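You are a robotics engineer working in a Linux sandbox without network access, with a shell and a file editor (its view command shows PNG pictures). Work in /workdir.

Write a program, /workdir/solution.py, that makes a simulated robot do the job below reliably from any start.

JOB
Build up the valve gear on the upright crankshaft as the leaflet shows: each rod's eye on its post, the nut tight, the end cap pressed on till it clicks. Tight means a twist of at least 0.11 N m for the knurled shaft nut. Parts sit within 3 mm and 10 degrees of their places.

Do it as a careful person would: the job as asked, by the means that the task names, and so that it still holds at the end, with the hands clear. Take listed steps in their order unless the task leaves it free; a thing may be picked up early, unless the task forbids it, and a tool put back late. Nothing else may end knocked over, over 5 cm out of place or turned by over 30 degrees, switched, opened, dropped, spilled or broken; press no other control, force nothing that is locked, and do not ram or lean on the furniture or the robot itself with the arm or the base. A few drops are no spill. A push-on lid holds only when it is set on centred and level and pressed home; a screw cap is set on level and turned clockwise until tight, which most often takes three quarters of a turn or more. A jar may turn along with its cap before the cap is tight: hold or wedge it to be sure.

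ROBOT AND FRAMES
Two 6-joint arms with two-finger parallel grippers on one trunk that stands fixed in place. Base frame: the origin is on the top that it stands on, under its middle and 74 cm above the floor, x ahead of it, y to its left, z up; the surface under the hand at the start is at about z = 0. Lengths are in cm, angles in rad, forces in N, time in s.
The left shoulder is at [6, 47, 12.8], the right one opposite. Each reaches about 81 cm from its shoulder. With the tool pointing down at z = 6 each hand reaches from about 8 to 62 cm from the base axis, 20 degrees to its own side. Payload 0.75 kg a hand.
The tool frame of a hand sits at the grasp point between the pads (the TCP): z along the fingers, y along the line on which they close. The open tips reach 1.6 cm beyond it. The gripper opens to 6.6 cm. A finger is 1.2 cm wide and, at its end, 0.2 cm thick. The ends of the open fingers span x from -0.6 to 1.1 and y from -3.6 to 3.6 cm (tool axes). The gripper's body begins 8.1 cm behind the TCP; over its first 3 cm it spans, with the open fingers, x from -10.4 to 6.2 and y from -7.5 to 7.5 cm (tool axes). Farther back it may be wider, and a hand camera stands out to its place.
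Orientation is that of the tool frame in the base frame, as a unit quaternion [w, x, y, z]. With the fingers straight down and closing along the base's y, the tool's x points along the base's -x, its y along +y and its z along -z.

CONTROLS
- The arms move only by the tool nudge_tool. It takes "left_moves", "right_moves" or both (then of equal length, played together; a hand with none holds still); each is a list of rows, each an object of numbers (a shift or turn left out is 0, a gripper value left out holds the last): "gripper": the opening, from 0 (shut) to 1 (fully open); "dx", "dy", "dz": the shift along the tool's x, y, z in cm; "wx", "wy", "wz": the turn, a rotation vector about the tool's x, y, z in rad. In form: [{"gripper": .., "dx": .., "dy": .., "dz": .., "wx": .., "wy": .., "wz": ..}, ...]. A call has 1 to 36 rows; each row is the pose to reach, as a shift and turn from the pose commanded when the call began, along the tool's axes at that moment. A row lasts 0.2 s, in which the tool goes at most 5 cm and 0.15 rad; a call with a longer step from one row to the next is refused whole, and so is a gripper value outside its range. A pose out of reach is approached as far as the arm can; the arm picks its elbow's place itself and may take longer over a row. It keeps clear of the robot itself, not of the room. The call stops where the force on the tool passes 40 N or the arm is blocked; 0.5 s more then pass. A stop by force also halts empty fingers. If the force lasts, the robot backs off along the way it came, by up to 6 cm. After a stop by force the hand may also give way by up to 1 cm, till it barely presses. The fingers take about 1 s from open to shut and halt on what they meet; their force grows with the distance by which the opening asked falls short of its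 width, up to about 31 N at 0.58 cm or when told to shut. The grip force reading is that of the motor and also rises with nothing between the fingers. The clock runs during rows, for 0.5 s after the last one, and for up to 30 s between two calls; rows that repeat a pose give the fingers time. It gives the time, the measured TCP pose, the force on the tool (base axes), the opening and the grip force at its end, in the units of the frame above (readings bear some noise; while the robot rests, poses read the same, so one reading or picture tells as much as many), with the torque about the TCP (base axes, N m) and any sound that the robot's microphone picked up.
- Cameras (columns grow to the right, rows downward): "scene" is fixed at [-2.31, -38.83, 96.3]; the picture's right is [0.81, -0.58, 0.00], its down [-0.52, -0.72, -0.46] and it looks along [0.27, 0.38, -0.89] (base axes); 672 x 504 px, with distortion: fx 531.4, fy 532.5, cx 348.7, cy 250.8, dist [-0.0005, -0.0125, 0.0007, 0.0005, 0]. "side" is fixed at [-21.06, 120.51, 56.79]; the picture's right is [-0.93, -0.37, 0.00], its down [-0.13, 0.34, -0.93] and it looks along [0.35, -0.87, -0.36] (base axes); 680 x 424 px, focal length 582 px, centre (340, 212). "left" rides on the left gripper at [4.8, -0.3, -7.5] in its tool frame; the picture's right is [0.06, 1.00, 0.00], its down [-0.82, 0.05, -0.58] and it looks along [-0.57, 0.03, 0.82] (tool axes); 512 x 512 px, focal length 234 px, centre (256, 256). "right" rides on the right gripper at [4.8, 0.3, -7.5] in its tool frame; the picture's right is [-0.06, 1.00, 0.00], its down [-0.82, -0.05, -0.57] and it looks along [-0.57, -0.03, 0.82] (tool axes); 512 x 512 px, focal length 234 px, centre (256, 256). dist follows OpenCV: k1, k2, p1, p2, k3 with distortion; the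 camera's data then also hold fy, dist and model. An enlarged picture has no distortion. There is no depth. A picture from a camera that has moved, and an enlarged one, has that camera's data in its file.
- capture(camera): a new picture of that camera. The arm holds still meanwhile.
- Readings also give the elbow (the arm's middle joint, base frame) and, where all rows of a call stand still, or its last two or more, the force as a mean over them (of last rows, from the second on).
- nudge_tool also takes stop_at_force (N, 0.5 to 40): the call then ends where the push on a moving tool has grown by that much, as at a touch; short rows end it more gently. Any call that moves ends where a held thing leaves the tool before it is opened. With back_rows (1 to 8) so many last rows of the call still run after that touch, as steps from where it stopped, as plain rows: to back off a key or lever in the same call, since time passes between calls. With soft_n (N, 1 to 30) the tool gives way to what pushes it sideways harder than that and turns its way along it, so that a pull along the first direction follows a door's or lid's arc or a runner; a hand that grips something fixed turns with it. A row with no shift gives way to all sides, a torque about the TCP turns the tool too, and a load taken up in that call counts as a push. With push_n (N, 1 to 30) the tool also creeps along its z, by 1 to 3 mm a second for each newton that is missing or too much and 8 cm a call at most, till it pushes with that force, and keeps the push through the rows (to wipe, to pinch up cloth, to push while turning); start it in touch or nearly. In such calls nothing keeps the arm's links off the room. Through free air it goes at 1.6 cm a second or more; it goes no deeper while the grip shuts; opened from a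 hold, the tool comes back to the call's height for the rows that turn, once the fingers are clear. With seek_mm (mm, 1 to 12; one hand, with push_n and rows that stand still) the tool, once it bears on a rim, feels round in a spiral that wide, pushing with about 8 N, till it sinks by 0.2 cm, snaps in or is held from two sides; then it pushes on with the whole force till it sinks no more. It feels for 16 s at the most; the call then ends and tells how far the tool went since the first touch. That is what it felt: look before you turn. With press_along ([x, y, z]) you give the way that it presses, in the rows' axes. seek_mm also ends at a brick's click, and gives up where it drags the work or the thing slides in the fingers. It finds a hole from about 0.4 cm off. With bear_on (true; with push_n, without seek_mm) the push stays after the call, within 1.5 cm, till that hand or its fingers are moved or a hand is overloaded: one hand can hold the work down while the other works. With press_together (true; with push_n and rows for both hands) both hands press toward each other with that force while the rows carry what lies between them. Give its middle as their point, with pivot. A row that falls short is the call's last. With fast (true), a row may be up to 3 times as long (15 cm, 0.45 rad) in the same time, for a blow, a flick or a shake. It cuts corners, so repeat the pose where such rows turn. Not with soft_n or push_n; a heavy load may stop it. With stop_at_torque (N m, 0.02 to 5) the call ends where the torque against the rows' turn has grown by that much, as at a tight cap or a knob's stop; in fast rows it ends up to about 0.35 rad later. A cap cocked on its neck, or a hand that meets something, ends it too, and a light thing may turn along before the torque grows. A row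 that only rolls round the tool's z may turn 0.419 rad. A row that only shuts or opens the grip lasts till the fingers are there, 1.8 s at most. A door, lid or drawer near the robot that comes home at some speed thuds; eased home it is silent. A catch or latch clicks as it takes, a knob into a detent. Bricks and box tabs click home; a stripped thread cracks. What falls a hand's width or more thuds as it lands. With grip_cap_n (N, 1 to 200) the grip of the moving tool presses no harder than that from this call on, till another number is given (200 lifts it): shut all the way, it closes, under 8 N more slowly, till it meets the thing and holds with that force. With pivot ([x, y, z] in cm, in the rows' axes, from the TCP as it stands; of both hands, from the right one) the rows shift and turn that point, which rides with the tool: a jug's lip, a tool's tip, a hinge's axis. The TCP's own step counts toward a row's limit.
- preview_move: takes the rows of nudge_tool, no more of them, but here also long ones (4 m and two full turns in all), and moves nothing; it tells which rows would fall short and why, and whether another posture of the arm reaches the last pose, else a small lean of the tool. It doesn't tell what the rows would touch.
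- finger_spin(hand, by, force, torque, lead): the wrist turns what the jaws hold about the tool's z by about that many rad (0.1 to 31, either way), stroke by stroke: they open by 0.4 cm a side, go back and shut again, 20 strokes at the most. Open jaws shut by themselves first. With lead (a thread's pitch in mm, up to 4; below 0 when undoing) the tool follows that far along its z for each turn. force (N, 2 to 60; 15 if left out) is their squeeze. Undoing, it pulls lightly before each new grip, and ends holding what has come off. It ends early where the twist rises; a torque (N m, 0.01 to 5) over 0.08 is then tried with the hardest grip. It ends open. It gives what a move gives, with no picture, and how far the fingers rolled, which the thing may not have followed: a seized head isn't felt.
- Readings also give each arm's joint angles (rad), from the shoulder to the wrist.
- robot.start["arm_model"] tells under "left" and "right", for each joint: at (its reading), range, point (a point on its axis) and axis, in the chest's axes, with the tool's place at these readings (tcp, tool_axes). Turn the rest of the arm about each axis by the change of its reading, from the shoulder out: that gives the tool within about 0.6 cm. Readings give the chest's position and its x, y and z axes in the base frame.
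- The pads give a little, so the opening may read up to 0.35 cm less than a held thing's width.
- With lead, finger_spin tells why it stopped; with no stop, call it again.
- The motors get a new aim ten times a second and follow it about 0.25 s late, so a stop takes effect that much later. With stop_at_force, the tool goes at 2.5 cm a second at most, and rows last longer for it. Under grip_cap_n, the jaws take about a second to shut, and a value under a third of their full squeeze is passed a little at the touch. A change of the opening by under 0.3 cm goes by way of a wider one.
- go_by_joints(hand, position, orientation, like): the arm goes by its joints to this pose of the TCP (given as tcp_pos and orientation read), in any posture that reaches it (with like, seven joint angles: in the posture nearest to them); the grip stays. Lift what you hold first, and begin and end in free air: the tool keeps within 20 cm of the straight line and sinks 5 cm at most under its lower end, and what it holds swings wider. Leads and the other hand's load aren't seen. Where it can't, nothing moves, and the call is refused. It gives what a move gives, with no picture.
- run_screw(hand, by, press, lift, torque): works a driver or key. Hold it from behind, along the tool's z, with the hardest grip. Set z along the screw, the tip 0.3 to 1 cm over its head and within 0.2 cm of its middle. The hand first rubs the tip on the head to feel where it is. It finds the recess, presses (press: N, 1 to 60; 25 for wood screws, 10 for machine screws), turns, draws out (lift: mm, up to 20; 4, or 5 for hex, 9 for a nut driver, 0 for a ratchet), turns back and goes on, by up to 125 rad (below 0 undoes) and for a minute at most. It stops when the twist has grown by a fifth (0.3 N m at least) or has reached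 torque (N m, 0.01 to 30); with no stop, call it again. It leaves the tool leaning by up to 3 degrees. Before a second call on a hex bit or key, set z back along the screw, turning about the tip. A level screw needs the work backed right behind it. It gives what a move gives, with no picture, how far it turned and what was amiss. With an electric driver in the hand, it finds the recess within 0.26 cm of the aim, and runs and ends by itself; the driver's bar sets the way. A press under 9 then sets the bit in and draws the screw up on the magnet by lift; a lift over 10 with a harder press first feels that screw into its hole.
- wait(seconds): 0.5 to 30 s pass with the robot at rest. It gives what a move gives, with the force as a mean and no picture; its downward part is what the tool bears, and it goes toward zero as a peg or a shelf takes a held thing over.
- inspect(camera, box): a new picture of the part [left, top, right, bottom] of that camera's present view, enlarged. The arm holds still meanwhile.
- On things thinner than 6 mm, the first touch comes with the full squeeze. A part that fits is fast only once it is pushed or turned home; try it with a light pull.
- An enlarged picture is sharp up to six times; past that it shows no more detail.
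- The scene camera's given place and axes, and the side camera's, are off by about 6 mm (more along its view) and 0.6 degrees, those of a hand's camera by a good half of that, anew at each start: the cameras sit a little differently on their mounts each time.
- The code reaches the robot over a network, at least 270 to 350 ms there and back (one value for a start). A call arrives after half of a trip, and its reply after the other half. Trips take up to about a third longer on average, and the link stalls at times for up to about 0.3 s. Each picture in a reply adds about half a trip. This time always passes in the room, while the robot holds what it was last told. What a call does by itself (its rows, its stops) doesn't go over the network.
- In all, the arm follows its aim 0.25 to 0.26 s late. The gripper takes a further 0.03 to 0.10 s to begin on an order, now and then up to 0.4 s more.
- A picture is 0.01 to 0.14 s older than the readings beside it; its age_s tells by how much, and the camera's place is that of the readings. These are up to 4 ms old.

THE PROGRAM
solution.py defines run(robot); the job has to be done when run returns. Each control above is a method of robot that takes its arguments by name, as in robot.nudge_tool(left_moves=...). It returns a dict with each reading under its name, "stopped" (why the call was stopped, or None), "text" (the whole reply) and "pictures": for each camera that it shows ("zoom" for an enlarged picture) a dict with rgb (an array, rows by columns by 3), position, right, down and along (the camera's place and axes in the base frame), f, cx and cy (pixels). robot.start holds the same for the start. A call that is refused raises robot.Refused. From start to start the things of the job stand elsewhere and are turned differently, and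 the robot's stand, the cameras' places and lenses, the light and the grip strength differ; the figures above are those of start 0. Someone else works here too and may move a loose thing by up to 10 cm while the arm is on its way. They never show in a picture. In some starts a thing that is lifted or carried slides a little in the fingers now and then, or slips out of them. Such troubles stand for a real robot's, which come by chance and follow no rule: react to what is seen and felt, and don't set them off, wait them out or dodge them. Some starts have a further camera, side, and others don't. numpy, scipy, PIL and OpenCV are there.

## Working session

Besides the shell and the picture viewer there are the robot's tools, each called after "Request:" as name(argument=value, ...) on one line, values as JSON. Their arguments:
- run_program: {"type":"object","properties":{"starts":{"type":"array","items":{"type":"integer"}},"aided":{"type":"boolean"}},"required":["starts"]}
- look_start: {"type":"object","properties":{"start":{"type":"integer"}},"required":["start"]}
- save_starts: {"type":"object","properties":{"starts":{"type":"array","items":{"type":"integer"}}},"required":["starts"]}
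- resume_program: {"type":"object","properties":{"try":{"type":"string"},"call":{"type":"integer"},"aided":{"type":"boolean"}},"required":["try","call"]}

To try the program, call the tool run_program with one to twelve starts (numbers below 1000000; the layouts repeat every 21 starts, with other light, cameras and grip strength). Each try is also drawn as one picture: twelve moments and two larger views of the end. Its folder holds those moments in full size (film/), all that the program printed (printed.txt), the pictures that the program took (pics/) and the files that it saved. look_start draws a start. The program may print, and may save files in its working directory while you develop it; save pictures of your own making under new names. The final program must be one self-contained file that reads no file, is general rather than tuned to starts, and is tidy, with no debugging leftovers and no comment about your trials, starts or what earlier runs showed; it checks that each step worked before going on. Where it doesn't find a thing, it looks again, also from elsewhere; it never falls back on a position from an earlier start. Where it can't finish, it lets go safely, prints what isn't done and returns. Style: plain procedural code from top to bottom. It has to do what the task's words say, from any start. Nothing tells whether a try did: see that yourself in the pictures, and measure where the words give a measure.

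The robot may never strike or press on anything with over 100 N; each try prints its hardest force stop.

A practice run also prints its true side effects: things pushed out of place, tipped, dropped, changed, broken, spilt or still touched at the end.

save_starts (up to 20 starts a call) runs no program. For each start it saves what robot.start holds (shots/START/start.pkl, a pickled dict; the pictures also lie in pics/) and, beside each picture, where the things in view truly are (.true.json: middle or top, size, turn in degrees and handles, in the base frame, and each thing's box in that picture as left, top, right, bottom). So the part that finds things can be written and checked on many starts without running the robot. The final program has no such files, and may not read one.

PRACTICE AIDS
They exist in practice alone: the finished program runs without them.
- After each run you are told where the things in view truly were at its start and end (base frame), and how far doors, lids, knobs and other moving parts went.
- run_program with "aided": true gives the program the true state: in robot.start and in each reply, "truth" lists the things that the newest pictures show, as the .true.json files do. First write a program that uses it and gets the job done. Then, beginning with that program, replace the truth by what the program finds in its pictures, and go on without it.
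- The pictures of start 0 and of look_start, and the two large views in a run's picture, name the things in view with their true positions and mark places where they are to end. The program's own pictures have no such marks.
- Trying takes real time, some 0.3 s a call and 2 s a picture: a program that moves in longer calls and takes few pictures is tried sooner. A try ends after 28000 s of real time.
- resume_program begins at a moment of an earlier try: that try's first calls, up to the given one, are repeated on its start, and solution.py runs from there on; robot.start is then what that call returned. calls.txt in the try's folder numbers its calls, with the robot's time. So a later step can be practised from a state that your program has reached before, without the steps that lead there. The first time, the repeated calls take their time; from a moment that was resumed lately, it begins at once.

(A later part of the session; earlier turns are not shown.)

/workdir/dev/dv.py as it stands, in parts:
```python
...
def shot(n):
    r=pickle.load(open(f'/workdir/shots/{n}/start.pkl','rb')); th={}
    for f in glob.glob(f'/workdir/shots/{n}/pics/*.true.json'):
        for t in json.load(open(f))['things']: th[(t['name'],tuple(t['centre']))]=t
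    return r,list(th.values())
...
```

```bash
cd /workdir; cat dev/src/c_edges.py dev/src/d_models.py
```

```text
# ---------------------------------------------------------------- fitting shapes to pictures
# A model is a dict. Its "solids" are upright prisms (outline, bottom, top, which edges show),
# the outline a disc or a convex polygon. Its "marks" are further rings and lines.

def disc(x, y, r):
    return np.array([x, y, r], float)


def box(x0, x1, y0, y1):
    return np.array([[x0, y0], [x1, y0], [x1, y1], [x0, y1]], float)


def ring(x, y, r, z, step, start=0.0, end=2 * np.pi):
    n = max(10, int(r * (end - start) / step))
    a = start + (np.arange(n) + 0.5) / n * (end - start)
    c, s = np.cos(a), np.sin(a)
    return np.stack([x + r * c, y + r * s, np.full(n, z)], 1), np.stack([-s, c, np.zeros(n)], 1)


def line(a, b, step):
    a, b = np.array(a, float), np.array(b, float)
    n = max(2, int(norm(b - a) / step))
    return a + np.outer((np.arange(n) + 0.5) / n, b - a), np.tile((b - a) / norm(b - a), (n, 1))


def outline(shape, low, high, which, eye, step):
    """Points and directions on the top, bottom and side edges of a prism, seen from eye."""
    out = []
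    if shape.ndim == 1:
        x, y, r = shape
        a = np.arctan2(eye[1] - y, eye[0] - x)
        half = np.arccos(min(r / max(np.hypot(eye[0] - x, eye[1] - y), 1e-6), 1))
        if "t" in which:
            out.append(ring(x, y, r, high, step))
        if half > 0.1 and "b" in which:
            out.append(ring(x, y, r, low, step, a - half, a + half))
        if half > 0.1 and "s" in which:
            for b in (a - half, a + half):
                out.append(line([x + r * np.cos(b), y + r * np.sin(b), low],
                                [x + r * np.cos(b), y + r * np.sin(b), high], 2 * step))
        return out
    ends = np.roll(shape, -1, 0)
    front = (ends - shape)[:, 1] * (eye[0] - shape[:, 0]) > (ends - shape)[:, 0] * (eye[1] - shape[:, 1])
    for a, b, near, turning in zip(shape, ends, front, front != np.roll(front, 1)):
        if "t" in which:
            out.append(line([*a, high], [*b, high], 1.5 * step))
        if "b" in which and near:
            out.append(line([*a, low], [*b, low], 1.5 * step))
        if "s" in which and turning:
            out.append(line([*a, low], [*a, high], 2 * step))
    return out


def hidden(points, eye, solids):
    out = np.zeros(len(points), bool)
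    ray = eye - points
    rise = np.where(abs(ray[:, 2]) < 1e-6, 1e-6, ray[:, 2])
    for shape, low, high, _ in solids:
        a, b = (low + 0.01 - points[:, 2]) / rise, (high - 0.01 - points[:, 2]) / rise
        enter, leave = np.maximum(np.minimum(a, b), 0), np.minimum(np.maximum(a, b), 1)
        if shape.ndim == 1:
            e = points[:, :2] - shape[:2]
            t = np.clip(-(e * ray[:, :2]).sum(1) / ((ray[:, :2] ** 2).sum(1) + 1e-9), enter, leave)
            out |= (enter < leave) & (norm(e + t[:, None] * ray[:, :2], axis=1) < shape[2] - 0.012)
        else:
            side = np.roll(shape, -1, 0) - shape
            normal = side[:, ::-1] * [1, -1] / norm(side, axis=1)[:, None]
            speed = ray[:, :2] @ normal.T
            t = -(points[:, :2] @ normal.T - (shape * normal).sum(1) + 0.012) / np.where(abs(speed) < 1e-9, 1e-9, speed)
            out |= (np.maximum(enter, np.where(speed < 0, t, 0).max(1))
                    < np.minimum(leave, np.where(speed >= 0, t, 1).min(1)))
    return out


def edges(model, eye, step):
    """Points and directions on the edges of a model that can be seen from eye."""
    pieces = [piece for solid in model["solids"] for piece in outline(*solid, eye, step)]
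    for mark in model["marks"]:
        pieces.append(ring(*mark[:4], step, *mark[4:]) if np.ndim(mark[0]) == 0 else line(*mark, step))
    points, ways = np.vstack([p for p, _ in pieces]), np.vstack([w for _, w in pieces])
    seen = ~hidden(points, eye, model["solids"])
    return points[seen], ways[seen]


def given_pose(picture):
    u, _, v = np.linalg.svd(np.array([picture["right"], picture["down"], picture["along"]], float).T)
    return pose(picture["position"], u @ v)


def pixels(picture, points):
    """Column and row of points given in the camera's frame."""
    flat = points[..., :2] / np.maximum(points[..., 2:], 0.1)
    return flat * [picture["f"], picture.get("fy", picture["f"])] + [picture["cx"] - 0.5, picture["cy"] - 0.5]


def inside(picture, at, margin=3):
    rows, columns = picture["rgb"].shape[:2]
    return (at > margin).all(-1) & (at[..., 0] < columns - 1 - margin) & (at[..., 1] < rows - 1 - margin)


def tones(picture, blur):
    if ("tones", blur) not in picture:
        picture["tones", blur] = cv2.GaussianBlur(picture["rgb"].astype(np.float32) + 25, (0, 0), blur)
    return picture["tones", blur]


def crossings(picture, model, T, reach, step, blur, covered):
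    """Where, and how strongly, the picture has edges across each edge point of the model at pose T."""
    points, ways = edges(model, inv(T)[:3, 3], step)
    seen = apply(T, points)
    at = pixels(picture, seen)
    along = pixels(picture, apply(T, points + 0.01 * ways)) - at
    length = norm(along, axis=1)
    use = inside(picture, at) & (length * seen[:, 2] / picture["f"] > 0.002) & (seen[:, 2] > 1)
    if covered is not None:
        use &= ~covered(seen)
    if not use.any():
        return None
    points, at, along = points[use], at[use], along[use] / length[use, None]
    across = along[:, ::-1] * [-1, 1]
    s = np.arange(-reach - 1, reach + 1.01, 0.5 if reach <= 5 else 1.0)
    profile = 0
    for k in (-2 * blur, 0, 2 * blur):
        grid = ((at + k * along)[:, None] + s[:, None] * across[:, None]).astype(np.float32)
        profile = profile + cv2.remap(tones(picture, blur), grid, None, cv2.INTER_CUBIC, borderMode=cv2.BORDER_REPLICATE)
    profile = profile / profile.mean(1, keepdims=True)
    slope = norm(profile[:, 2:] - profile[:, :-2], axis=2) / (s[2] - s[0]) * blur / 1.21
    a, b, c = slope[:, :-2], slope[:, 1:-1], slope[:, 2:]
    peak = (b > a) & (b >= c)
    where = s[2:-2] + (s[1] - s[0]) * 0.5 * (a - c) / np.minimum(a - 2 * b + c, -1e-9) * peak
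    b = b * peak
    strength = b * b / (b * b + 0.03 ** 2) * (0.3 + b / (b.max(1, keepdims=True) + 1e-9)) / 1.3
    return points, at, across, where, strength


def nearest_edge(where, strength, now, spread):
    weight = strength * np.exp(-0.5 * ((where - now[:, None]) / spread) ** 2)
    total = weight.sum(1)
    return (weight * where).sum(1) / (total + 1e-12), total / (total + 0.15)


def fit(pictures, model, T, reach=8, step=0.1, prior=(3, 3, 3, 0.3, 0.3, 0.3), covered=None, finest=0.8):
    """Refines the pose T of a model in a camera's frame; prior is how far it may be off, in its own axes.
    Returns the pose, the share of edges that were found and the pose's covariance."""
    back, stiffness, spread = inv(T), 1 / np.square(prior), reach / 1.5
    while True:
        coarse = 2 if spread >= 3 else 1
        found = [(p, crossings(p, model, T, int(np.ceil(max(3, 2.5 * spread))), step * coarse, 0.7 * coarse, covered))
                 for p in pictures]
        found = [(p, *c) for p, c in found if c is not None]
        if not found:
            return T, 0.0, np.diag(1 / stiffness)
        for _ in range(4):
            H, pull, weights = np.diag(stiffness), -stiffness * to_vector(back @ T), []
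            for picture, points, at, across, where, strength in found:
                seen = apply(T, points)
                now = ((pixels(picture, seen) - at) * across).sum(1)
                edge, weight = nearest_edge(where, strength, now, spread)
                a = np.c_[across, -(across * seen[:, :2]).sum(1) / seen[:, 2]] * (picture["f"] / seen[:, 2:]) @ T[:3, :3]
                J = np.c_[a, np.cross(points, a)]
                H = H + J.T @ (J * weight[:, None]) / (2 * spread) ** 2
                pull = pull + J.T @ (weight * (edge - now)) / (2 * spread) ** 2
                weights.append(weight)
            T = T @ to_pose(np.linalg.solve(H, pull))
        if spread <= finest:
            return T, np.concatenate(weights).mean(), inv(H)
        spread = max(finest, spread / 1.6)


def plan_view(picture, camera, centre, size, cell, covered=None):
    """The picture's edges as seen from above, laid on the level plane through centre: the spectrum of a
    field whose size tells how clear an edge is and whose phase is twice its direction."""
    ticks = (np.arange(size) - size // 2) * cell
    seen = apply(inv(camera), np.stack([*np.meshgrid(ticks, ticks), np.zeros((size, size))], -1) + centre)
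    at = pixels(picture, seen)
    shrink = picture["f"] * cell / norm(camera[:3, 3] - centre)
    view = np.log(cv2.remap(tones(picture, round(max(0.7, 0.4 * shrink), 1)), at.astype(np.float32), None,
                            cv2.INTER_LINEAR, borderMode=cv2.BORDER_REPLICATE))
    slope = (cv2.Sobel(view, -1, 1, 0) + 1j * cv2.Sobel(view, -1, 0, 1)) / 8
    field = (slope * slope).mean(2)
    field = field / (abs(field) + 0.025 ** 2) * inside(picture, at, 2)
    if covered is not None:
        field[covered(seen.reshape(-1, 3)).reshape(size, size)] = 0
    return fft.fft2(field.astype(np.complex64))


def match_map(spectrum, model, camera, centre, place, cell):
    """For each shift of the model from place, the share of its edges that the plan view has."""
    size, eye = len(spectrum), camera[:3, 3]
    points, ways = edges(model, apply(inv(place), eye), 1.5 * cell)
    flat = []
    for p in (apply(place, points), apply(place, points + 0.01 * ways)):
        p = eye + (p - eye) * (centre[2] - eye[2]) / (p[:, 2:] - eye[2]) - centre
        flat.append((p[:, 0] + 1j * p[:, 1]) / cell)
    along = flat[1] - flat[0]
    use = abs(along) > 0.003 / cell
    stamp = np.zeros((size, size), np.complex64)
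    np.add.at(stamp, (np.rint(flat[0].imag[use]).astype(int) % size, np.rint(flat[0].real[use]).astype(int) % size),
              -(along[use] / abs(along[use])) ** 2)
    return fft.ifft2(spectrum * np.conj(fft.fft2(stamp))).real / use.sum()


# ---------------------------------------------------------------- the stand and the parts
# The stand's frame lies on the table under the shaft, x toward the back post, y toward the left post.
# A part's frame lies under its bore, with the bore's flat toward -x, like the shaft's; a rod's eye is at +x.

SHAFT_RADIUS, SHAFT_FLAT, SHAFT_FOOT, SHOULDER_TOP, STUD_RADIUS, STUD_TOP = 0.595, 0.457, 7.9, 17.0, 0.388, 19.55
POSTS = {"left": (0, 7.6, 9.3), "right": (0, -7.6, 10.5), "back": (6.2, 0, 12.8)}
PIN_LENGTH = 1.2
BORE, BORE_FLAT, THROW = 0.624, 0.486, 0.4
PLATE = {"solids": [(box(-4.78, 7.75, -9.46, 9.46), 0, 1.2, "t"), (disc(0, 0, 1.95), 1.2, 2.0, "b")], "marks": []}


def flat_ring(radius, flat, z):
    half = np.arccos(flat / radius)
    width = radius * np.sin(half)
    return [(0, 0, radius, z, np.pi + half, 3 * np.pi - half), ((-flat, -width, z), (-flat, width, z))]


def bare_stand():
    half = np.arccos(SHAFT_FLAT / SHAFT_RADIUS)
    a = np.pi + np.linspace(half, 2 * np.pi - half, 30)
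    solids = [PLATE["solids"][0], (disc(0, 0, 2.3), 1.2, 7.6, ""),
              (SHAFT_RADIUS * np.c_[np.cos(a), np.sin(a)], SHAFT_FOOT, SHOULDER_TOP, "s"),
              (disc(0, 0, STUD_RADIUS), SHOULDER_TOP, STUD_TOP - 0.1, "s")]
    marks = flat_ring(SHAFT_RADIUS, SHAFT_FLAT, SHOULDER_TOP) + [(0, 0, 0.3, STUD_TOP)]
    for x, y, top in POSTS.values():
        solids += [(disc(x, y, 0.54), 1.2, top, "ts"), (disc(x, y, 0.242), top, top + PIN_LENGTH - 0.11, "s")]
        marks.append((x, y, 0.123, top + PIN_LENGTH))
    return {"solids": solids, "marks": marks}


def part(solids, holes, marks=(), *, height, width, tips, radius, centre=(0, 0), keyed=False, length=0):
    """width: between the fingers; tips: the fingertips' height; centre: where they grip; radius: the outline round it."""
    return {"solids": solids, "marks": [*holes, *marks], "holes": holes, "height": height, "width": width, "tips": tips,
            "radius": radius, "centre": np.array(centre, float), "keyed": keyed, "length": length}


def sheave(x, y):
    return part([(disc(x, y, 1.75), 0, 0.2, "t"), (disc(x, y, 1.4), 0.2, 1.2, "tbs")], flat_ring(BORE, BORE_FLAT, 1.2),
                height=1.2, width=2.8, tips=0.45, radius=1.75, centre=(x, y), keyed=True)


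def rod(length):
    shank = np.array([[1.7, -0.575], [length - 0.5, -0.343], [length - 0.5, 0.343], [1.7, 0.575]])
    solids = [(disc(0, 0, 1.8), 0, 0.9, "t"), (disc(length, 0, 0.64), 0, 0.9, "t"), (shank, 0.1, 0.8, "t"),
              (box(-0.77, 0.77, 1.5, 2.37), 0.1, 0.86, "t"), (box(-0.77, 0.77, -2.37, -1.5), 0.1, 0.86, "t")]
    return part(solids, [(0, 0, 1.42, 0.9), (length, 0, 0.288, 0.9)],
                height=0.9, width=1.05, tips=0.2, radius=length - 2.1, centre=(2.75, 0), keyed=True, length=length)


PARTS = {
    "bush": part([(disc(0, 0, 0.95), 0, 0.95, ""), (disc(0, 0, 1.3), 0.95, 1.16, "t"), (disc(0, 0, 1.26), 1.16, 1.2, "t")],
                 [(0, 0, 0.62, 1.2)], height=1.2, width=2.6, tips=0.5, radius=1.3),
    "bright sheave": sheave(0, THROW),
    "black sheave": sheave(0, -THROW),
    "brass sheave": sheave(THROW, 0),
    "bronze rod": rod(7.2),
    "green rod": rod(5.8),
    "collar": part([(disc(0, 0, 1.975), 0, 0.2, "t"), (disc(0, 0, 1.11), 0.2, 1.06, "tbs"), (disc(0, 0, 1.07), 1.06, 1.1, "t")],
                   [(0, 0, BORE, 1.1)], height=1.1, width=2.2, tips=0.42, radius=2.0),
    "flywheel": part([(disc(0, 0, 2.83), 0, 1.4, "t")], flat_ring(BORE, BORE_FLAT, 1.4), [(0, 0, 2.255, 1.4), (0, 0, 1.107, 1.4)],
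                     height=1.4, width=5.7, tips=0.45, radius=2.85, keyed=True),
    "coupling": part([(disc(0, 0, 1.5), 0, 1.0, "ts")], flat_ring(BORE, BORE_FLAT, 1.0),
                     [(0, 1.225, 0.162, 1.0), (0, -1.225, 0.162, 1.0)], height=1.0, width=3.0, tips=0.3, radius=1.5, keyed=True),
    "nut": part([(disc(0, 0, 1.11), 0, 1.2, "t")], [(0, 0, 0.428, 1.2)], height=1.2, width=2.25, tips=0.4, radius=1.15),
    "cap": part([(disc(0, 0, 0.81), 0, 0.7, "ts"), (disc(0, 0, 0.72), 0.7, 1.15, "")], [(0, 0, 0.658, 1.3)],
                height=1.6, width=1.6, tips=0.25, radius=0.8),
}

# The leaflet's steps: each part and its pose on the stand.
STEPS = [("bush", upright(0, 0, 7.9)),
         ("bright sheave", upright(0, 0, 9.1)),
         ("bronze rod", upright(0, THROW, 9.3, np.pi / 2)),
         ("black sheave", upright(0, 0, 10.3)),
         ("bronze rod", upright(0, -THROW, 10.5, -np.pi / 2)),
         ("collar", upright(0, 0, 11.5)),
         ("brass sheave", upright(0, 0, 12.6)),
         ("green rod", upright(THROW, 0, 12.8)),
         ("collar", upright(0, 0, 13.8)),
         ("flywheel", upright(0, 0, 14.9)),
         ("coupling", upright(0, 0, 16.3)),
         ("nut", upright(0, 0, 17.3)),
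         ("cap", upright(0, 0, 18.5))]


def placed_solids(model, T):
    """A model's solids at an upright pose, with no edges of their own."""
    flat = lambda points: apply(T, np.c_[points, np.zeros(len(points))])[:, :2]
    return [(disc(*flat([shape[:2]])[0], shape[2]) if shape.ndim == 1 else flat(shape), low + T[2, 3], high + T[2, 3], "")
            for shape, low, high, _ in model["solids"]]


def built_stand(count):
    """The stand, with the first parts on it hiding what lies behind them."""
    model = bare_stand()
    for name, seat in STEPS[:count]:
        model["solids"] += placed_solids(PARTS[name], seat)
    return model


def finger_edges(opening):
    marks = []
    for s in (1, -1):
        front, back = np.array([0.77, s * opening / 2, 1.55]), np.array([-0.155, s * opening / 2, 1.55])
        outer = front + (0, s * 0.395, 0)
        marks += [(front, back), (back, back + (-1.476, s * 0.416, -4)), (outer, outer + (0.6, s * 1.32, -3))]
    return {"solids": [], "marks": marks}
```

```bash
cd /workdir; cat dev/src/e_travel.py dev/src/f_calibrate.py
```

```text
# ---------------------------------------------------------------- keeping clear of things

TRAVEL_HEIGHT = 25.0


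def grid(xs, ys, zs):
    return np.stack(np.meshgrid(xs, ys, zs), -1).reshape(-1, 3)


HAND_BODY = np.vstack([grid([-2.2, 0.2, 2.7], np.linspace(-7.5, 7.5, 11), [-8.1, -11]),
                       grid([4.2, 6.2], [-1.5, 0, 1.5], [-6.8, -9.5]),
                       grid([-4, -6, -8.2, -10.4], [-2.6, -0.9, 0.9, 2.6], [-10, -14]),
                       grid([-3.5, 0, 3.5], [-3.5, 0, 3.5], [-14, -17, -20, -23])])


def finger_points(opening):
    points = grid([-0.4, 0.9], [0, 0.5, 1], [TIP, 0.8, -0.2, -1.5, -3, -4.5, -6, -7.5])
    back = TIP - points[:, 2]
    points[:, 0] += np.sign(points[:, 0]) * 0.1 * back
    points[:, 1] = opening / 2 + 0.1 * back + points[:, 1] * (0.25 + 0.33 * back)
    return np.vstack([points, points * [1, -1, 1]])


def arm_points(hand, q, opening):
    T, elbow, wrist = links(hand, q + state[hand]["errors"][:6])
    forearm = wrist + np.outer(np.linspace(0, 1, 12), elbow - wrist) - 3.5 * UP
    own = [HAND_BODY, finger_points(opening), state[hand].get("load", np.zeros((0, 3)))]
    return np.vstack([apply(T, np.vstack(own)), forearm])


def pillars():
    """Upright cylinders (x, y, radius, top) round the stand and the robot's mast and feet."""
    local = [(0, 0, 0.9, STUD_TOP + 0.6), (0, 0, 3.0, SHOULDER_TOP + 0.4)]
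    for x, y, top in POSTS.values():
        local += [(x * k, y * k, 0.9, top + PIN_LENGTH) for k in (0.5, 0.75, 1)]
    local = np.array(local)
    local[:, :2] = apply(state["stand"], np.c_[local[:, :2], local[:, 3]])[:, :2]
    return np.vstack([local, [(0, 0, 3.0, 100), (0, 0, 5.5, 6), (6, 47, 7.0, 12), (6, -47, 7.0, 12)]])


def clearance(hand, q, opening=FULL_OPENING, floor=None):
    """How far the arm stays from the stand, the mast, the row at the back, the walls and a given height."""
    points, around = arm_points(hand, q, opening), pillars()
    beside = np.hypot(points[:, :1] - around[:, 0], points[:, 1:2] - around[:, 1]) - around[:, 2]
    above = points[:, 2:] - around[:, 3]
    gaps = np.where((beside > 0) & (above > 0), np.hypot(beside, above), np.maximum(beside, above))
    behind = np.maximum(state["back"] + 0.25 * points[:, 2] - points[:, 0], points[:, 1] - state["stand"][1, 3] - 6)
    waist, shoulder = q[:2] + state[hand]["errors"][:2]
    elbow_out = 30 * np.sin(-shoulder) * np.sin(waist) + 5.5 * abs(np.cos(waist)) + 2 * abs(np.sin(waist))
    gap = min(gaps.min(), behind.min(), points[:, 1].min() + 53, 2 * (8.6 - elbow_out) + 20 * (hand == "left"))
    return gap if floor is None else min(gap, points[:, 2].min() - floor)


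def effort(a, b):
    return (abs(b - a) * [1.4, 1.4, 1.1, 1, 1, 0.6]).max() + 0.1 * abs(b - a).sum()


def waypoints(hand, q):
    """Postures in the vertical plane of q, with its wrist roll, the nearest first."""
    way, found = about_z(-SIDE[hand] * q[0])[:, 0], []
    for radius, z, lean in grid([24, 31, 38, 45, 52], [10, 17, 25, 30], [-0.4, 0, 0.35, 0.7]):
        place = np.r_[(SHOULDER[hand] + radius * way)[:2], z]
        via = solve(hand, hand_down(hand, place, np.arctan2(-way[1], -way[0]), lean))
        if via is not None:
            found.append(np.r_[via[:5], q[5]])
    return sorted(found, key=lambda via: effort(q, via))


def route(hand, start, goal):
    """Postures to go through, joint by joint, so that the arm keeps clear of things; None if there are none."""
    opening = state[hand]["width"]
    room = lambda q: clearance(hand, q, opening, floor=2.5)
    tight = [(q, room(q)) for q in (start, goal)]

    def clear(a, b):
        count = int(effort(a, b) / 0.07) + 2
        for i in sorted(range(1, count + 1), key=lambda i: i * 0.618 % 1):
            q = a + (b - a) * i / count
            if room(q) < min(2.5, *(gap - 0.2 + 6 * effort(end, q) for end, gap in tight)):
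                return False
        return True

    if clear(start, goal):
        return [goal]
    firsts, lasts = ([via for via in waypoints(hand, q) if room(via) > 2.5] for q in (start, goal))
    for via in sorted(firsts + lasts, key=lambda via: effort(start, via) + effort(via, goal))[:25]:
        if clear(start, via) and clear(via, goal):
            return [via, goal]
    firsts, lasts = [via for via in firsts if clear(start, via)], [via for via in lasts if clear(via, goal)]
    pairs = sorted(((a, b) for a in firsts for b in lasts), key=lambda p: effort(start, p[0]) + effort(*p) + effort(p[1], goal))
    return next(([a, b, goal] for a, b in pairs[:400] if clear(a, b)), None)


def travel(hand, goal):
    path = route(hand, state[hand]["q"], goal)
    if path is None:
        raise Trouble("no clear way for the %s arm" % hand)
    for q in path:
        swing(hand, q)


def park(hand):
    travel(hand, solve(hand, hand_down(hand, (40, 37 * SIDE[hand], TRAVEL_HEIGHT), np.pi)))


# ---------------------------------------------------------------- looking, and learning the arms' errors

def behind_fingers(hand):
    """A test of which points in the hand camera's frame the fingers hide."""
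    mount, half = camera_mount(hand), state[hand]["width"] / 2

    def covered(seen):
        ray = apply(mount, seen) - mount[:3, 3]
        out = np.zeros(len(seen), bool)
        for x, reach in ((-1.5, -1.7), (-0.7, 0.4), (-0.25, TIP), (0.3, TIP), (0.9, TIP), (1.3, -0.5), (2.0, -3.5)):
            t = (x - mount[0, 3]) / np.minimum(ray[:, 0], -1e-6)
            p = mount[:3, 3] + t[:, None] * ray
            out |= (t < 1.05) & (p[:, 2] < reach) & ((abs(p[:, 1]) > half - 0.12 + 0.1 * (TIP - p[:, 2])) | (p[:, 2] < -5.5))
        return out
    return covered


def photograph(hand, points=None, margin=1.15):
    """A picture by the hand's camera, enlarged on these points of the room if any are given."""
    if points is None:
        return state["robot"].capture(camera=hand)["pictures"][hand]
    at = pixels(state["robot"].start["pictures"][hand], apply(inv(camera_pose(hand)), points))
    half = float(np.clip(np.ptp(at, axis=0).max() / 2 * margin, 43, 255))
    x, y = np.clip((at.min(0) + at.max(0)) / 2, half, 511 - half).tolist()
    return state["robot"].inspect(camera=hand, box=[x - half, y - half, x + half, y + half])["pictures"]["zoom"]


def around(centre, radius, low=0.0, high=0.0):
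    return np.vstack([ring(centre[0], centre[1], radius, centre[2] + z, 10)[0] for z in (low, high)])


def viewpoint(hand, target, distance, lean, roll, sway=0.0, ahead=0.2):
    """Joint readings that put target at a distance from the camera, in the clear part of its picture."""
    way = outward(hand, target)
    R = turn(sway * way) @ hand_down(hand, target, np.arctan2(-way[1], -way[0]) + roll, lean)[:3, :3]
    return solve(hand, pose(target - R @ (MOUNT[hand][:3, 3] + distance * np.array([-np.sin(ahead), 0, np.cos(ahead)])), R))


def search_stand(picture, camera, covered):
    """The best match for the stand in a picture: its score and its pose in the room."""
    centre, size, cell = np.array([30, 0, 1.2]), 160, 0.4
    k = fft.fftfreq(size).astype(np.float32) ** 2
    spectrum = plan_view(picture, camera, centre, size, cell, covered) * np.exp(-10 * (k[:, None] + k))
    guesses = []
    for yaw in np.radians(np.arange(-180, 180, 4)):
        scores = match_map(spectrum, PLATE, camera, centre, upright(*centre[:2], 0, yaw), cell)
        row, column = np.unravel_index(scores.argmax(), scores.shape)
        guesses.append((scores.max(), *(centre[:2] + (np.array([column, row]) - size // 2) * cell), 0, yaw))
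    found = []
    for guess in sorted(guesses, reverse=True)[:4]:
        T = fit([picture], PLATE, inv(camera) @ upright(*guess[1:]), 8, 0.3, (1, 1, 1, 0.06, 0.06, 0.06), covered, 1.5)[0]
        T, score, _ = fit([picture], bare_stand(), T, 5, 0.2, (0.5, 0.5, 0.5, 0.04, 0.04, 0.04), covered)
        found.append((score, camera @ T))
    return max(found, key=lambda f: f[0])


def adjust():
    """Least squares for the joints' zero errors, the cameras' seats and the stand's place, from all sightings."""
    spread = np.r_[np.tile([0.035] * 6 + [0.35] * 3 + [0.006] * 3, 2), 100, 100, 100]
    x = np.r_[state["left"]["errors"], state["right"]["errors"], state["stand"][:2, 3], heading(state["stand"])]

    def misfit(x, hand, q, seen):
        errors = x[12 * HANDS.index(hand):][:12]
        camera = to_pose(errors[6:]) @ MOUNT[hand]
        if q is None:
            return to_vector(inv(seen) @ inv(camera))
        return to_vector(inv(seen) @ inv(links(hand, q + errors[:6])[0] @ camera) @ upright(x[24], x[25], 0, x[26]))

    for _ in range(3):
        H, pull = np.diag(spread ** -2.0), -x * spread ** -2.0
        for hand, q, seen, weight in state["sightings"]:
            r, J = misfit(x, hand, q, seen), np.zeros((6, 27))
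            for i in [*range(12 * HANDS.index(hand), 12 * HANDS.index(hand) + 12), 24, 25, 26]:
                J[:, i] = (misfit(x + 1e-5 * np.eye(27)[i], hand, q, seen) - r) / 1e-5
            H, pull = H + J.T @ weight @ J, pull - J.T @ weight @ r
        x = x + np.linalg.solve(H, pull)
    state["left"]["errors"], state["right"]["errors"], state["stand"] = x[:12], x[12:24], upright(x[24], x[25], 0, x[26])


def sight_stand(hand, first):
    """Fits the stand in a new picture and notes the sighting."""
    corners = apply(state["stand"], np.vstack([grid([-4.8, 7.8], [-9.5, 9.5], [0]), [(0, 0, STUD_TOP)],
                                               [(x, y, top + PIN_LENGTH) for x, y, top in POSTS.values()]]))
    picture, camera, covered = photograph(hand, None if first else corners, 1.3), camera_pose(hand), behind_fingers(hand)
    for T in (None if first else state["stand"], None):
        T = inv(camera) @ (search_stand(picture, camera, covered)[1] if T is None else T)
        T = fit([picture], PLATE, T, 16, 0.3, (1, 1, 1, 0.04, 0.04, 0.04), covered, 1.5)[0]
        T, score, doubt = fit([picture], bare_stand(), T, 6, 0.15, (0.5, 0.5, 0.5, 0.04, 0.04, 0.04), covered)
        if score > 0.68 and norm((camera @ T - state["stand"])[:3, 3]) < 7:
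            state["sightings"].append((hand, state[hand]["q"], T, inv(doubt + np.diag([0.06] * 3 + [0.002] * 3) ** 2)))
            adjust()
            return True
    return False


def sight_fingers(hand):
    """Fits the open fingers in a picture, which shows where the camera sits on the hand."""
    picture = photograph(hand, apply(tool_pose(hand), grid([0], [-4.4, 4.4], [0, TIP])))
    T, score, doubt = fit([picture], finger_edges(state[hand]["width"]), inv(camera_mount(hand)), 14, 0.1, [0.3] * 3 + [0.004] * 3)
    print('fingers',round(score,2),to_vector(camera_mount(hand)@T))
    if score > 0.75:
        state["sightings"].append((hand, None, T, inv(doubt + np.diag([0.04] * 3 + [0.01] * 3) ** 2)))
        adjust()


def calibrate(hand, wanted):
    """Views the stand in postures that differ widely, which shows how far the arm's readings are off."""
    target, tried, count = apply(state["stand"], (0, 0, 5)), [], 0
    for _ in range(wanted + 4):
        views = [viewpoint(hand, target, distance, lean, roll, sway) for distance in (26, 31)
                 for lean in (-0.15, 0.1, 0.35, 0.6) for roll in (-2.4, -1.2, 0, 1.2, 2.4) for sway in (-0.25, 0, 0.25)]
        views = [q for q in views if q is not None and clearance(hand, q) > (3 if count else 5)]
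        if count:
            q = max(views, key=lambda q: min(norm((q - old) * [2, 2, 2, 1.5, 1.5, 0.6]) for old in tried))
        else:
            q = sorted(views, key=lambda q: norm(q - state[hand]["q"]))[min(3 * len(tried), len(views) - 1)]
        travel(hand, q)
        tried.append(q)
        count += sight_stand(hand, count == 0)
        if count == wanted:
            break
    if count < 2:
        raise Trouble("the %s hand's camera does not make out the stand" % hand)
    sight_fingers(hand)


def find_stand():
    pictures = state["robot"].start["pictures"]
    found = [search_stand(pictures[hand], camera_pose(hand), behind_fingers(hand)) for hand in HANDS]
    found.append(search_stand(pictures["scene"], given_pose(pictures["scene"]), None))
    score, T = max(found, key=lambda f: f[0])
    state.update(stand=upright(T[0, 3], T[1, 3], 0, heading(T)), sightings=[], back=51.5)
```

```bash
cd /workdir; cat dev/src/h_handle.py dev/dev_tools.py dev/harness.py dev/dv.py solution.py
```

```text
# ---------------------------------------------------------------- measuring a part

def smooth(spectrum, cells):
    k = fft.fftfreq(len(spectrum)).astype(np.float32) ** 2
    return spectrum * np.exp(-20 * cells ** 2 * (k[:, None] + k))


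def flat_direction(picture, model, T):
    """The turn about its axis that brings a bore's flat to where the picture has it, and how clear that is."""
    a, radii = np.radians(np.arange(0, 360, 3)), np.arange(0.42, 0.7, 0.01)
    points = np.stack([np.outer(np.cos(a), radii), np.outer(np.sin(a), radii), np.full((120, len(radii)), model["height"])], -1)
    view = np.log(cv2.remap(tones(picture, 1.4), pixels(picture, apply(T, points)).astype(np.float32), None, cv2.INTER_LINEAR))
    slope = norm(np.gradient(view, axis=1), axis=2)
    slope = slope / (slope.max(1, keepdims=True) + 0.02)
    span = np.arange(-11, 12)
    columns = np.rint((BORE_FLAT / np.cos(np.radians(3 * span)) - 0.42) / 0.01).astype(int)
    rows = (np.arange(120)[:, None] + 60 + span) % 120
    scores = (slope[rows, columns] - slope[:, 18:23].max(1)[rows]).mean(1)
    return wrap(a[scores.argmax()]), scores.max()


def measure(picture, camera, name, guess, span, turns, prior, covered=None):
    """Searches round a guess for a part, up to span away and at the given turns; returns its pose and score."""
    model = PARTS[name]
    local, centre = inv(guess) @ camera, np.r_[model["centre"], model["height"]]
    size = 160
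    cell = max(2.2 * (span + model["radius"]) / size, 0.04)
    spectrum = smooth(plan_view(picture, local, centre, size, cell, covered), max(0.7, 0.05 / cell))
    ticks = (np.arange(size) - size // 2) * cell
    near = np.hypot(*np.meshgrid(ticks, ticks)) <= span
    found = []
    for yaw in turns if model["centre"].any() or name == "coupling" else [0]:
        place = pose(centre) @ upright(0, 0, 0, yaw) @ pose(-centre)
        scores = match_map(spectrum, model, local, centre, place, cell) * near
        row, column = np.unravel_index(scores.argmax(), scores.shape)
        found.append((scores.max(), shifted(place, (ticks[column], ticks[row], 0))))
    T = inv(local) @ max(found, key=lambda f: f[0])[1]
    scale = picture["f"] / T[2, 3]
    step = max(0.04, 5 / scale)
    T, score, _ = fit([picture], model, T, np.clip(0.1 * scale, 4, 14), step, prior, covered, 2.0)
    if model["keyed"] and not model["centre"].any() and (len(turns) > 12 or name == "flywheel"):
        T = T @ upright(0, 0, 0, flat_direction(picture, model, T)[0])
    T, score, _ = fit([picture], model, T, 4, step, prior, covered)
    return camera @ T, score


def outline_points(name, T):
    model = PARTS[name]
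    if model["length"]:
        return apply(T, np.vstack([around((0, 0, 0), 2.4, 0, 0.9), around((model["length"], 0, 0), 0.7, 0, 0.9)]))
    return apply(T, around((*model["centre"], 0), model["radius"], 0, model["height"]))


# ---------------------------------------------------------------- picking up and putting down

HOVER = 5.0


def grasp_pose(hand, name, T, yaw, lean):
    model = PARTS[name]
    place = apply(T, (*model["centre"], model["tips"] + 0.5 * abs(np.sin(lean))))
    R = hand_down(hand, place, yaw, lean)[:3, :3]
    return pose(place - R @ PINCH, R)


def column_is_clear(hand, T, rise, opening, need=1.0):
    """Whether the tool can go straight between T and a place above it."""
    path = [solve(hand, shifted(T, UP * rise * t)) for t in (0, 0.5, 1)]
    return all(q is not None and clearance(hand, q, opening) > need for q in path) and abs(path[0][5] - path[2][5]) < 1


def reach_to(hand, goal, tolerance, tries=3, speed=2.0):
    """Goes straight to goal and takes up what friction has left."""
    for _ in range(tries):
        if slide(hand, goal, speed):
            raise Trouble("the %s hand met something" % hand)
        if norm((tool_pose(hand) - goal)[:3, 3]) < tolerance:
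            return


def look_at_part(hand, name, guess, span):
    points = outline_points(name, guess)
    middle = points.mean(0)
    picture = photograph(hand, np.vstack([points + span * (points - middle) / norm(points - middle, axis=1)[:, None]]), 1.0)
    turns = np.radians(np.arange(0, 360, 4 if PARTS[name]["length"] else 10))
    return measure(picture, camera_pose(hand), name, guess, span, turns, (0.3, 0.3, 0.4, 0.01, 0.01, 0.1), behind_fingers(hand))


def look_at_held(hand, name, span=0.8):
    """Measures how the part sits in the fingers and notes it. Returns the score."""
    guess = tool_pose(hand) @ state[hand]["held"]
    picture = photograph(hand, outline_points(name, guess), 1.15)
    T, score = measure(picture, camera_pose(hand), name, guess, span, np.radians(np.arange(-20, 21, 4)),
                       (0.3, 0.3, 0.3, 0.1, 0.1, 0.1), behind_fingers(hand))
    state[hand]["held"] = inv(tool_pose(hand)) @ T
    note('held',name,picture,inv(camera_pose(hand))@T,score,to_vector(inv(guess)@T))
    return score


def take(hand, name, T, goal):
    model = PARTS[name]
    reach_to(hand, shifted(goal, UP * 1.6), 0.25, 2)
    reach_to(hand, goal, 0.12, 3, 1.0)
    print('at grasp',(tool_pose(hand)-goal)[:3,3])
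    state[hand]["held"] = inv(goal) @ T
    grip(hand, 0)
    print('width',state[hand]['width'],state['reply'][hand+'_grasp_force'])
    slide(hand, shifted(tool_pose(hand), UP * HOVER))
    state[hand]["load"] = outline_points(name, state[hand]["held"])
    return look_at_held(hand, name)


def let_go(hand, name, rise):
    grip(hand, min(PARTS[name]["width"] + 1.0, FULL_OPENING), 3)
    state[hand]["load"] = np.zeros((0, 3))
    slide(hand, shifted(tool_pose(hand), UP * rise))

"""Development only: notes, overlays, checkpoints."""
import core, pickle, os, numpy as np, cv2, harness
from core import *
import dv
def note(kind,name,picture,T,score,extra='',model=None,covered=None):
    n=state['robot'].n-1
    print(kind,name,'%.2f'%score,extra)
    os.makedirs('notes',exist_ok=True)
    cv2.imwrite(f'notes/{n:04d}_{kind}.jpg',dv.label(dv.draw(picture,model or PARTS[name],T,0.08 if model is None else 0.15,covered),f'{n} {kind} {name} {score:.2f}'))
core.note=note
def save(tag,**more):
    d={k:v for k,v in state.items() if k not in('robot','reply')}
    pickle.dump((d,more),open(f'state_{tag}.pkl','wb')); print('CHECKPOINT',tag,'call',state['robot'].n-1,'t',state['reply']['time'])
def restore(robot,path):
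    d,more=pickle.load(open(path,'rb')); state.clear(); state.update(d); state['robot']=robot; take_readings(robot.start); return more
TRUE={'bush':'bush','bright sheave':'bright','black sheave':'black ecc','brass sheave':'brass','bronze rod':'strap','green rod':'green','collar':'collar','flywheel':'flywheel','coupling':'coupling','nut':'nut','cap':'end cap'}
def true_pose(name,t):
    m=PARTS[name]; c=np.array([*t['centre'][:2],t['foot_top_z'][0]]); yaw=np.radians(t['yaw']+(0 if m['length'] else 90))
    mid=np.r_[(m['length']-1.15)/2,0,0] if m['length'] else np.r_[m['centre'],0]
    return upright(*c,yaw)@pose(-mid)
def truth(name=None):
    ts=state['reply'].get('truth') or []
    return [(t['name'][:12],t['centre'],t.get('yaw'),t.get('tilt')) for t in ts if name is None or TRUE[name] in t['name']]
"""Development only: wraps the robot, logs every call to log.pkl, sends prints to out.txt."""
import sys, pickle, time, traceback, numpy as np
class Spy:
    def __init__(s,robot):
        s._r=robot; s.Refused=robot.Refused; s.start=robot.start; s.log=[]; s.n=0
        s._f=open('log.pkl','wb'); s._put('start',{},robot.start)
    def _put(s,name,k,r):
        d={a:b for a,b in r.items() if a!='pictures'}
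        d['pictures']={c:{a:b for a,b in p.items() if a!='rgb'} for c,p in r.get('pictures',{}).items()}
        pickle.dump((s.n,name,k,d),s._f); s._f.flush(); s.n+=1
    def __getattr__(s,name):
        f=getattr(s._r,name)
        def g(**k):
            r=f(**k); s._put(name,k,r); s.latest=r
            return r
        return g
class Stamp:
    def __init__(s,f,spy): s.f=f; s.spy=spy; s.nl=True
    def write(s,t):
        if s.nl and t.strip(): s.f.write(f'[{s.spy.n-1}] ')
        s.f.write(t); s.nl=t.endswith('\n'); s.f.flush()
    def flush(s): pass
def wrap(fn,robot):
    np.set_printoptions(precision=3,suppress=True,linewidth=200)
    spy=Spy(robot); so=sys.stdout; sys.stdout=Stamp(open('out.txt','w'),spy); t0=time.time(); c0=time.process_time()
    try: fn(spy)
    except BaseException: print(traceback.format_exc()); so.write('CRASH '+traceback.format_exc()[-300:])
    finally: sys.stdout=so
    print('wall %.0f cpu %.0f'%(time.time()-t0,time.process_time()-c0))
def load(d):
    out=[]; f=open(d+'/log.pkl','rb')
    try:
        while True: out.append(pickle.load(f))
    except Exception: pass
    return out
def pics(d,want=None):
    import cv2,os,glob
    fs=sorted([f for f in glob.glob(d+'/pics/*.png') if not os.path.basename(f).startswith('000_')],key=lambda f:int(os.path.basename(f).split('_')[0]))
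    out=[]; last=None; i=0
    for n,name,k,r in load(d):
        if 'left_tcp_pos' in r: last=r
        for c,p in r['pictures'].items():
            if n==0: f=f'{d}/pics/000_{c}.png'
            else:
                if i>=len(fs): break
                f=fs[i]; i+=1
            if want is not None and n not in want: continue
            if not os.path.exists(f): continue
            p=dict(p); p['rgb']=cv2.imread(f)[:,:,::-1].copy(); p['n']=n; p['cam']=k.get('camera',c); p['read']=last; p['truth']=r.get('truth'); p['zoom']=c=='zoom'; p['file']=f
            out.append(p)
    return out
"""Development drawing helpers."""
from core import *
import pickle,json,glob,time,os,sys
from mont import mont
np.set_printoptions(precision=3,suppress=True,linewidth=200)
def draw(pic,model,T,step=0.1,covered=None,k=1,im=None,col=None):
    im=cv2.resize(pic['rgb'][:,:,::-1],None,fx=k,fy=k,interpolation=cv2.INTER_CUBIC).copy() if im is None else im
    c=crossings(pic,model,T,3,step,0.7,covered)
    if c is not None:
        P,u,n,off,g=c; o,w=nearest_edge(off,g,np.zeros(len(P)),0.8)
        for a,ww in zip(u,w): cv2.circle(im,tuple(int(v) for v in (((a+.5)*k-.5)*16)),14,col or ((0,255,0) if ww>.5 else (255,0,255)),-1,cv2.LINE_AA,4)
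    return im
def label(im,t,y=14,col=(255,0,255)):
    cv2.putText(im,t,(3,y),0,.5,col,1,cv2.LINE_AA); return im
def shot(n):
    r=pickle.load(open(f'/workdir/shots/{n}/start.pkl','rb')); th={}
    for f in glob.glob(f'/workdir/shots/{n}/pics/*.true.json'):
        for t in json.load(open(f))['things']: th[(t['name'],tuple(t['centre']))]=t
    return r,list(th.values())
class Fake:
    def __init__(s,r): s.start=r
from scipy.spatial import cKDTree
def all_edges(model,eye,step):
    pieces=[p for s in model['solids'] for p in outline(*s,eye,step)]
    for m in model['marks']: pieces.append(ring(*m[:4],step,*m[4:]) if np.ndim(m[0])==0 else line(*m,step))
    return np.vstack([p for p,_ in pieces])
def ba(views,make,par,free,sigs,step=0.06,psd=0.3):
    """views: dicts with pics, T, T0, prior, covered."""
    par=dict(par); K=len(free)
    for sig in sigs:
        H=np.eye(K)/psd**2; b=np.zeros(K); keep=[]; allw=[]
        for v in views:
            mk=v.get('make',make); model=mk(par); pert=[mk({**par,k:par[k]+1e-6}) for k in free]
            T=v['T']; eye=inv(T)[:3,3]; P0=all_edges(model,eye,step); tree=cKDTree(P0)
            disp=[all_edges(m,eye,step) for m in pert]; disp=np.array([(d-P0)/1e-6 if len(d)==len(P0) else 0*P0 for d in disp])
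            W=1/np.square(v['prior']); A=np.diag(W); B=np.zeros((6,K)); a=-W*to_vector(inv(v['T0'])@T); ws=[]
            for p in v['pics']:
                c=crossings(p,model,T,int(max(3,sig*2.5)),step,0.7,v.get('covered'))
                if c is None: continue
                P,u,n,off,g=c; idx=tree.query(P)[1]; C=apply(T,P); o,w=nearest_edge(off,g,np.zeros(len(P)),sig); allw.append(w); ws.append(w)
                q=np.c_[n,-(n*C[:,:2]).sum(1)/C[:,2]]*(p['f']/C[:,2:])@T[:3,:3]
                J=np.c_[q,np.cross(P,q)]; Jp=np.einsum('knd,nd->nk',disp[:,idx],q); k=w/(2*sig)**2
                A+=J.T@(J*k[:,None]); B+=J.T@(Jp*k[:,None]); a+=J.T@(k*o); H+=Jp.T@(Jp*k[:,None]); b+=Jp.T@(k*o)
            v['score']=np.concatenate(ws).mean() if ws else 0
            Ai=inv(A); H-=B.T@Ai@B; b-=B.T@Ai@a; keep.append((Ai,B,a))
        d=np.linalg.solve(H,b)
        for k,x in zip(free,d): par[k]+=x
        for v,(Ai,B,a) in zip(views,keep): v['T']=v['T']@to_pose(Ai@(a-B@d))
    sd=np.sqrt(np.diag(inv(H)))
    print('score %.3f'%np.concatenate(allw).mean(),' '.join(f'{k}={par[k]:.3f}({s:.3f})' for k,s in zip(free,sd)))
    return par
import sys; sys.path.insert(0,'/workdir/dev')
import core, harness, pickle
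from core import *
def spy_follow():
    f0=core.follow; rec=[]
    def f(hand,path,*a,**k):
        q0=state[hand]['q'].copy(); r=f0(hand,path,*a,**k); A=state[hand]
        rec.append((hand,q0,path[-1],A['aim'].copy(),A['q'].copy(),A['way'].copy(),r)); pickle.dump(rec,open('moves.pkl','wb'))
        if r: print('STOP',r)
        e=(tool_pose(hand)-tool_pose(hand,path[-1]))[:3,3]
        if norm(e)>1: print('far off',e,state['reply']['text'][:300])
        return r
    core.follow=f
    s0=core.swing
    def sw(hand,q):
        q0=state[hand]['q'].copy(); t0=state['reply']['time']; s0(hand,q); A=state[hand]
        rec.append((hand,q0,q,A['aim'].copy(),A['q'].copy(),A['way'].copy(),state['reply']['time']-t0)); pickle.dump(rec,open('moves.pkl','wb'))
        if 'leant' in state['reply']['text']: print('LEANT')
    core.swing=sw
def main(robot):
    spy_follow()
    begin(robot); find_stand(); S=state['stand'][:3,3]
    main_='left' if S[1]>0 else 'right'; other='right' if main_=='left' else 'left'
    truth=robot.start['truth']
    park(main_); calibrate(other,4); park(other); calibrate(main_,6)
    print(state['left']['errors'],state['right']['errors'],state['stand'][:3,3],heading(state['stand']))
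    seen={(t['name'],tuple(t['centre'])):t for t in truth}
    shots=[]
    def note(h,p,what): shots.append(dict(hand=h,pic=p,cam=camera_pose(h),what=what,q=state[h]['q'],errors=state[h]['errors'],width=state[h]['width']))
    for h in (main_,other):
        park(h)
        for t in robot.wait(seconds=0.5)['truth']: seen[(t['name'],tuple(t['centre']))]=t
        for w in (6.6,2.0):
            grip(h,w,6); T=tool_pose(h)
            note(h,photograph(h),'fingers'); note(h,photograph(h,apply(T,grid([0],[-w/2-1,w/2+1],[1.6,0]))),'fingers')
        grip(h,6.6,5)
        for t in seen.values():
            if any(k in t['name'] for k in('stand','tray')) or t.get('size',[99])[0]>10: continue
            c=np.array(t['centre'])
            if h==other: slide(h,shifted(tool_pose(h),[0,0,1.5])); slide(h,shifted(tool_pose(h),[0,0,-1.5]))
            if (c[1]>0)!=(h=='left'): continue
            for lean,roll in ((0,0),(0.1,1.7),(0.5,2.7)):
                opts=[viewpoint(h,c,13 if t['size'][0]<6 else 15,lean+m,roll*k,0,0.3) for m in (0,.2,.4,-.3) for k in(1,-1)]
                opts=[q for q in opts if q is not None and clearance(h,q)>2 and clearance(h,q,floor=1.2)>2]
                if not opts: print('no view',t['name'],c,lean); continue
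                try: travel(h,opts[0])
                except Trouble as e: print(e,t['name'],c); continue
                note(h,photograph(h,around(c,t['size'][0]/2+0.3,-.6,.6)),t)
        park(h)
    for s in shots: s['pic']={k:v for k,v in s['pic'].items() if isinstance(k,str)}
    pickle.dump(shots,open('shots.pkl','wb'))
def run(robot): harness.wrap(main,robot)
```

View /workdir/start0/pics/000_scene.png

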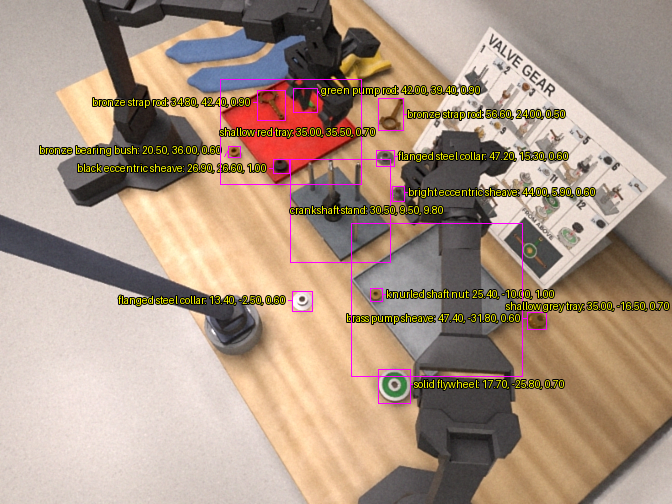

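```bash
cd /workdir; ls runs/009_start0 runs/009_start0/pics | head -30; cat dev/mont.py; cat > /tmp/t.py <<'E'
import sys; sys.path.insert(0,'/workdir/dev')
from dv import *
for n in (0,):
    r,th=shot(n)
    for t in th: print(t['name'][:30],t['centre'],t.get('size'),t.get('yaw'))
E
python3 /tmp/t.py
```

```text
runs/009_start0:
calls.txt
film
film.png
log.pkl
moves.pkl
out.txt
pics
printed.txt
shots.pkl
solution.py

runs/009_start0/pics:
000_left.json
000_left.png
000_right.json
000_right.png
000_scene.json
000_scene.png
000_side.json
000_side.png
003_right.json
003_right.png
006_zoom.json
006_zoom.png
009_zoom.json
009_zoom.png
012_zoom.json
012_zoom.png
016_left.json
import sys,cv2,glob,numpy as np,os
def mont(files,cols,size,out='/tmp/a.png'):
    ims=[]
    for f in files:
        im=cv2.imread(f) if isinstance(f,str) else f
        h,w=im.shape[:2]; k=size/max(h,w)
        im=cv2.resize(im,(int(w*k),int(h*k)),interpolation=cv2.INTER_AREA if k<1 else cv2.INTER_CUBIC)
        if isinstance(f,str): cv2.putText(im,os.path.basename(f)[:-4],(3,14),0,.45,(255,0,255),1)
        ims.append(im)
    H=max(i.shape[0] for i in ims); W=max(i.shape[1] for i in ims)
    ims=[cv2.copyMakeBorder(i,0,H-i.shape[0],0,W-i.shape[1],0) for i in ims]
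    while len(ims)%cols: ims.append(np.zeros_like(ims[0]))
    cv2.imwrite(out,np.vstack([np.hstack(ims[i:i+cols]) for i in range(0,len(ims),cols)]))
if __name__=='__main__':
    run,cols,size=sys.argv[1],int(sys.argv[2]),int(sys.argv[3])
    d=glob.glob(f'/workdir/runs/{int(run):03d}_*')[0]
    fs=[]
    for a in sys.argv[4:]:
        if '-' in a:
            lo,hi=map(int,a.split('-'))
        else: lo=hi=int(a)
        for i in range(lo,hi+1): fs+=sorted(glob.glob(f'{d}/pics/{i:03d}_*.png'))
    mont(fs,cols,size)
bronze bearing bush [20.5, 36.0, 0.6] [2.6, 2.6, 1.2] -38.0
bright eccentric sheave [44.0, 5.9, 0.6] [3.5, 3.5, 1.2] 143.0
bronze strap rod [56.6, 24.0, 0.5] [9.7, 4.8, 0.9] 31.0
black eccentric sheave [26.9, 26.6, 1.0] [3.5, 3.5, 1.2] -104.0
bronze strap rod [34.8, 42.4, 0.9] [9.7, 4.8, 0.9] -96.0
flanged steel collar [47.2, 15.3, 0.6] [4.0, 4.0, 1.1] 73.0
brass pump sheave [47.4, -31.8, 0.6] [3.5, 3.5, 1.2] 73.0
green pump rod [42.0, 39.4, 0.9] [8.3, 4.8, 0.9] -90.0
flanged steel collar [13.4, -2.5, 0.6] [4.0, 4.0, 1.1] 62.0
solid flywheel [17.7, -25.8, 0.7] [5.7, 5.7, 1.4] -89.0
black drive coupling [49.0, -0.4, 0.5] [3.0, 3.0, 1.0] 126.0
knurled shaft nut [25.4, -10.0, 1.0] [2.3, 2.3, 1.2] -91.0
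domed end cap [39.9, -17.4, 1.2] [1.6, 1.6, 1.6] -143.0
crankshaft stand [30.5, 9.5, 9.8] [19.0, 12.6, 19.7] -90.0
shallow grey tray [35.0, -16.5, 0.7] [24.0, 23.0, 1.3] -90.0
shallow red tray [35.0, 35.5, 0.7] [24.0, 23.0, 1.3] -90.0
```

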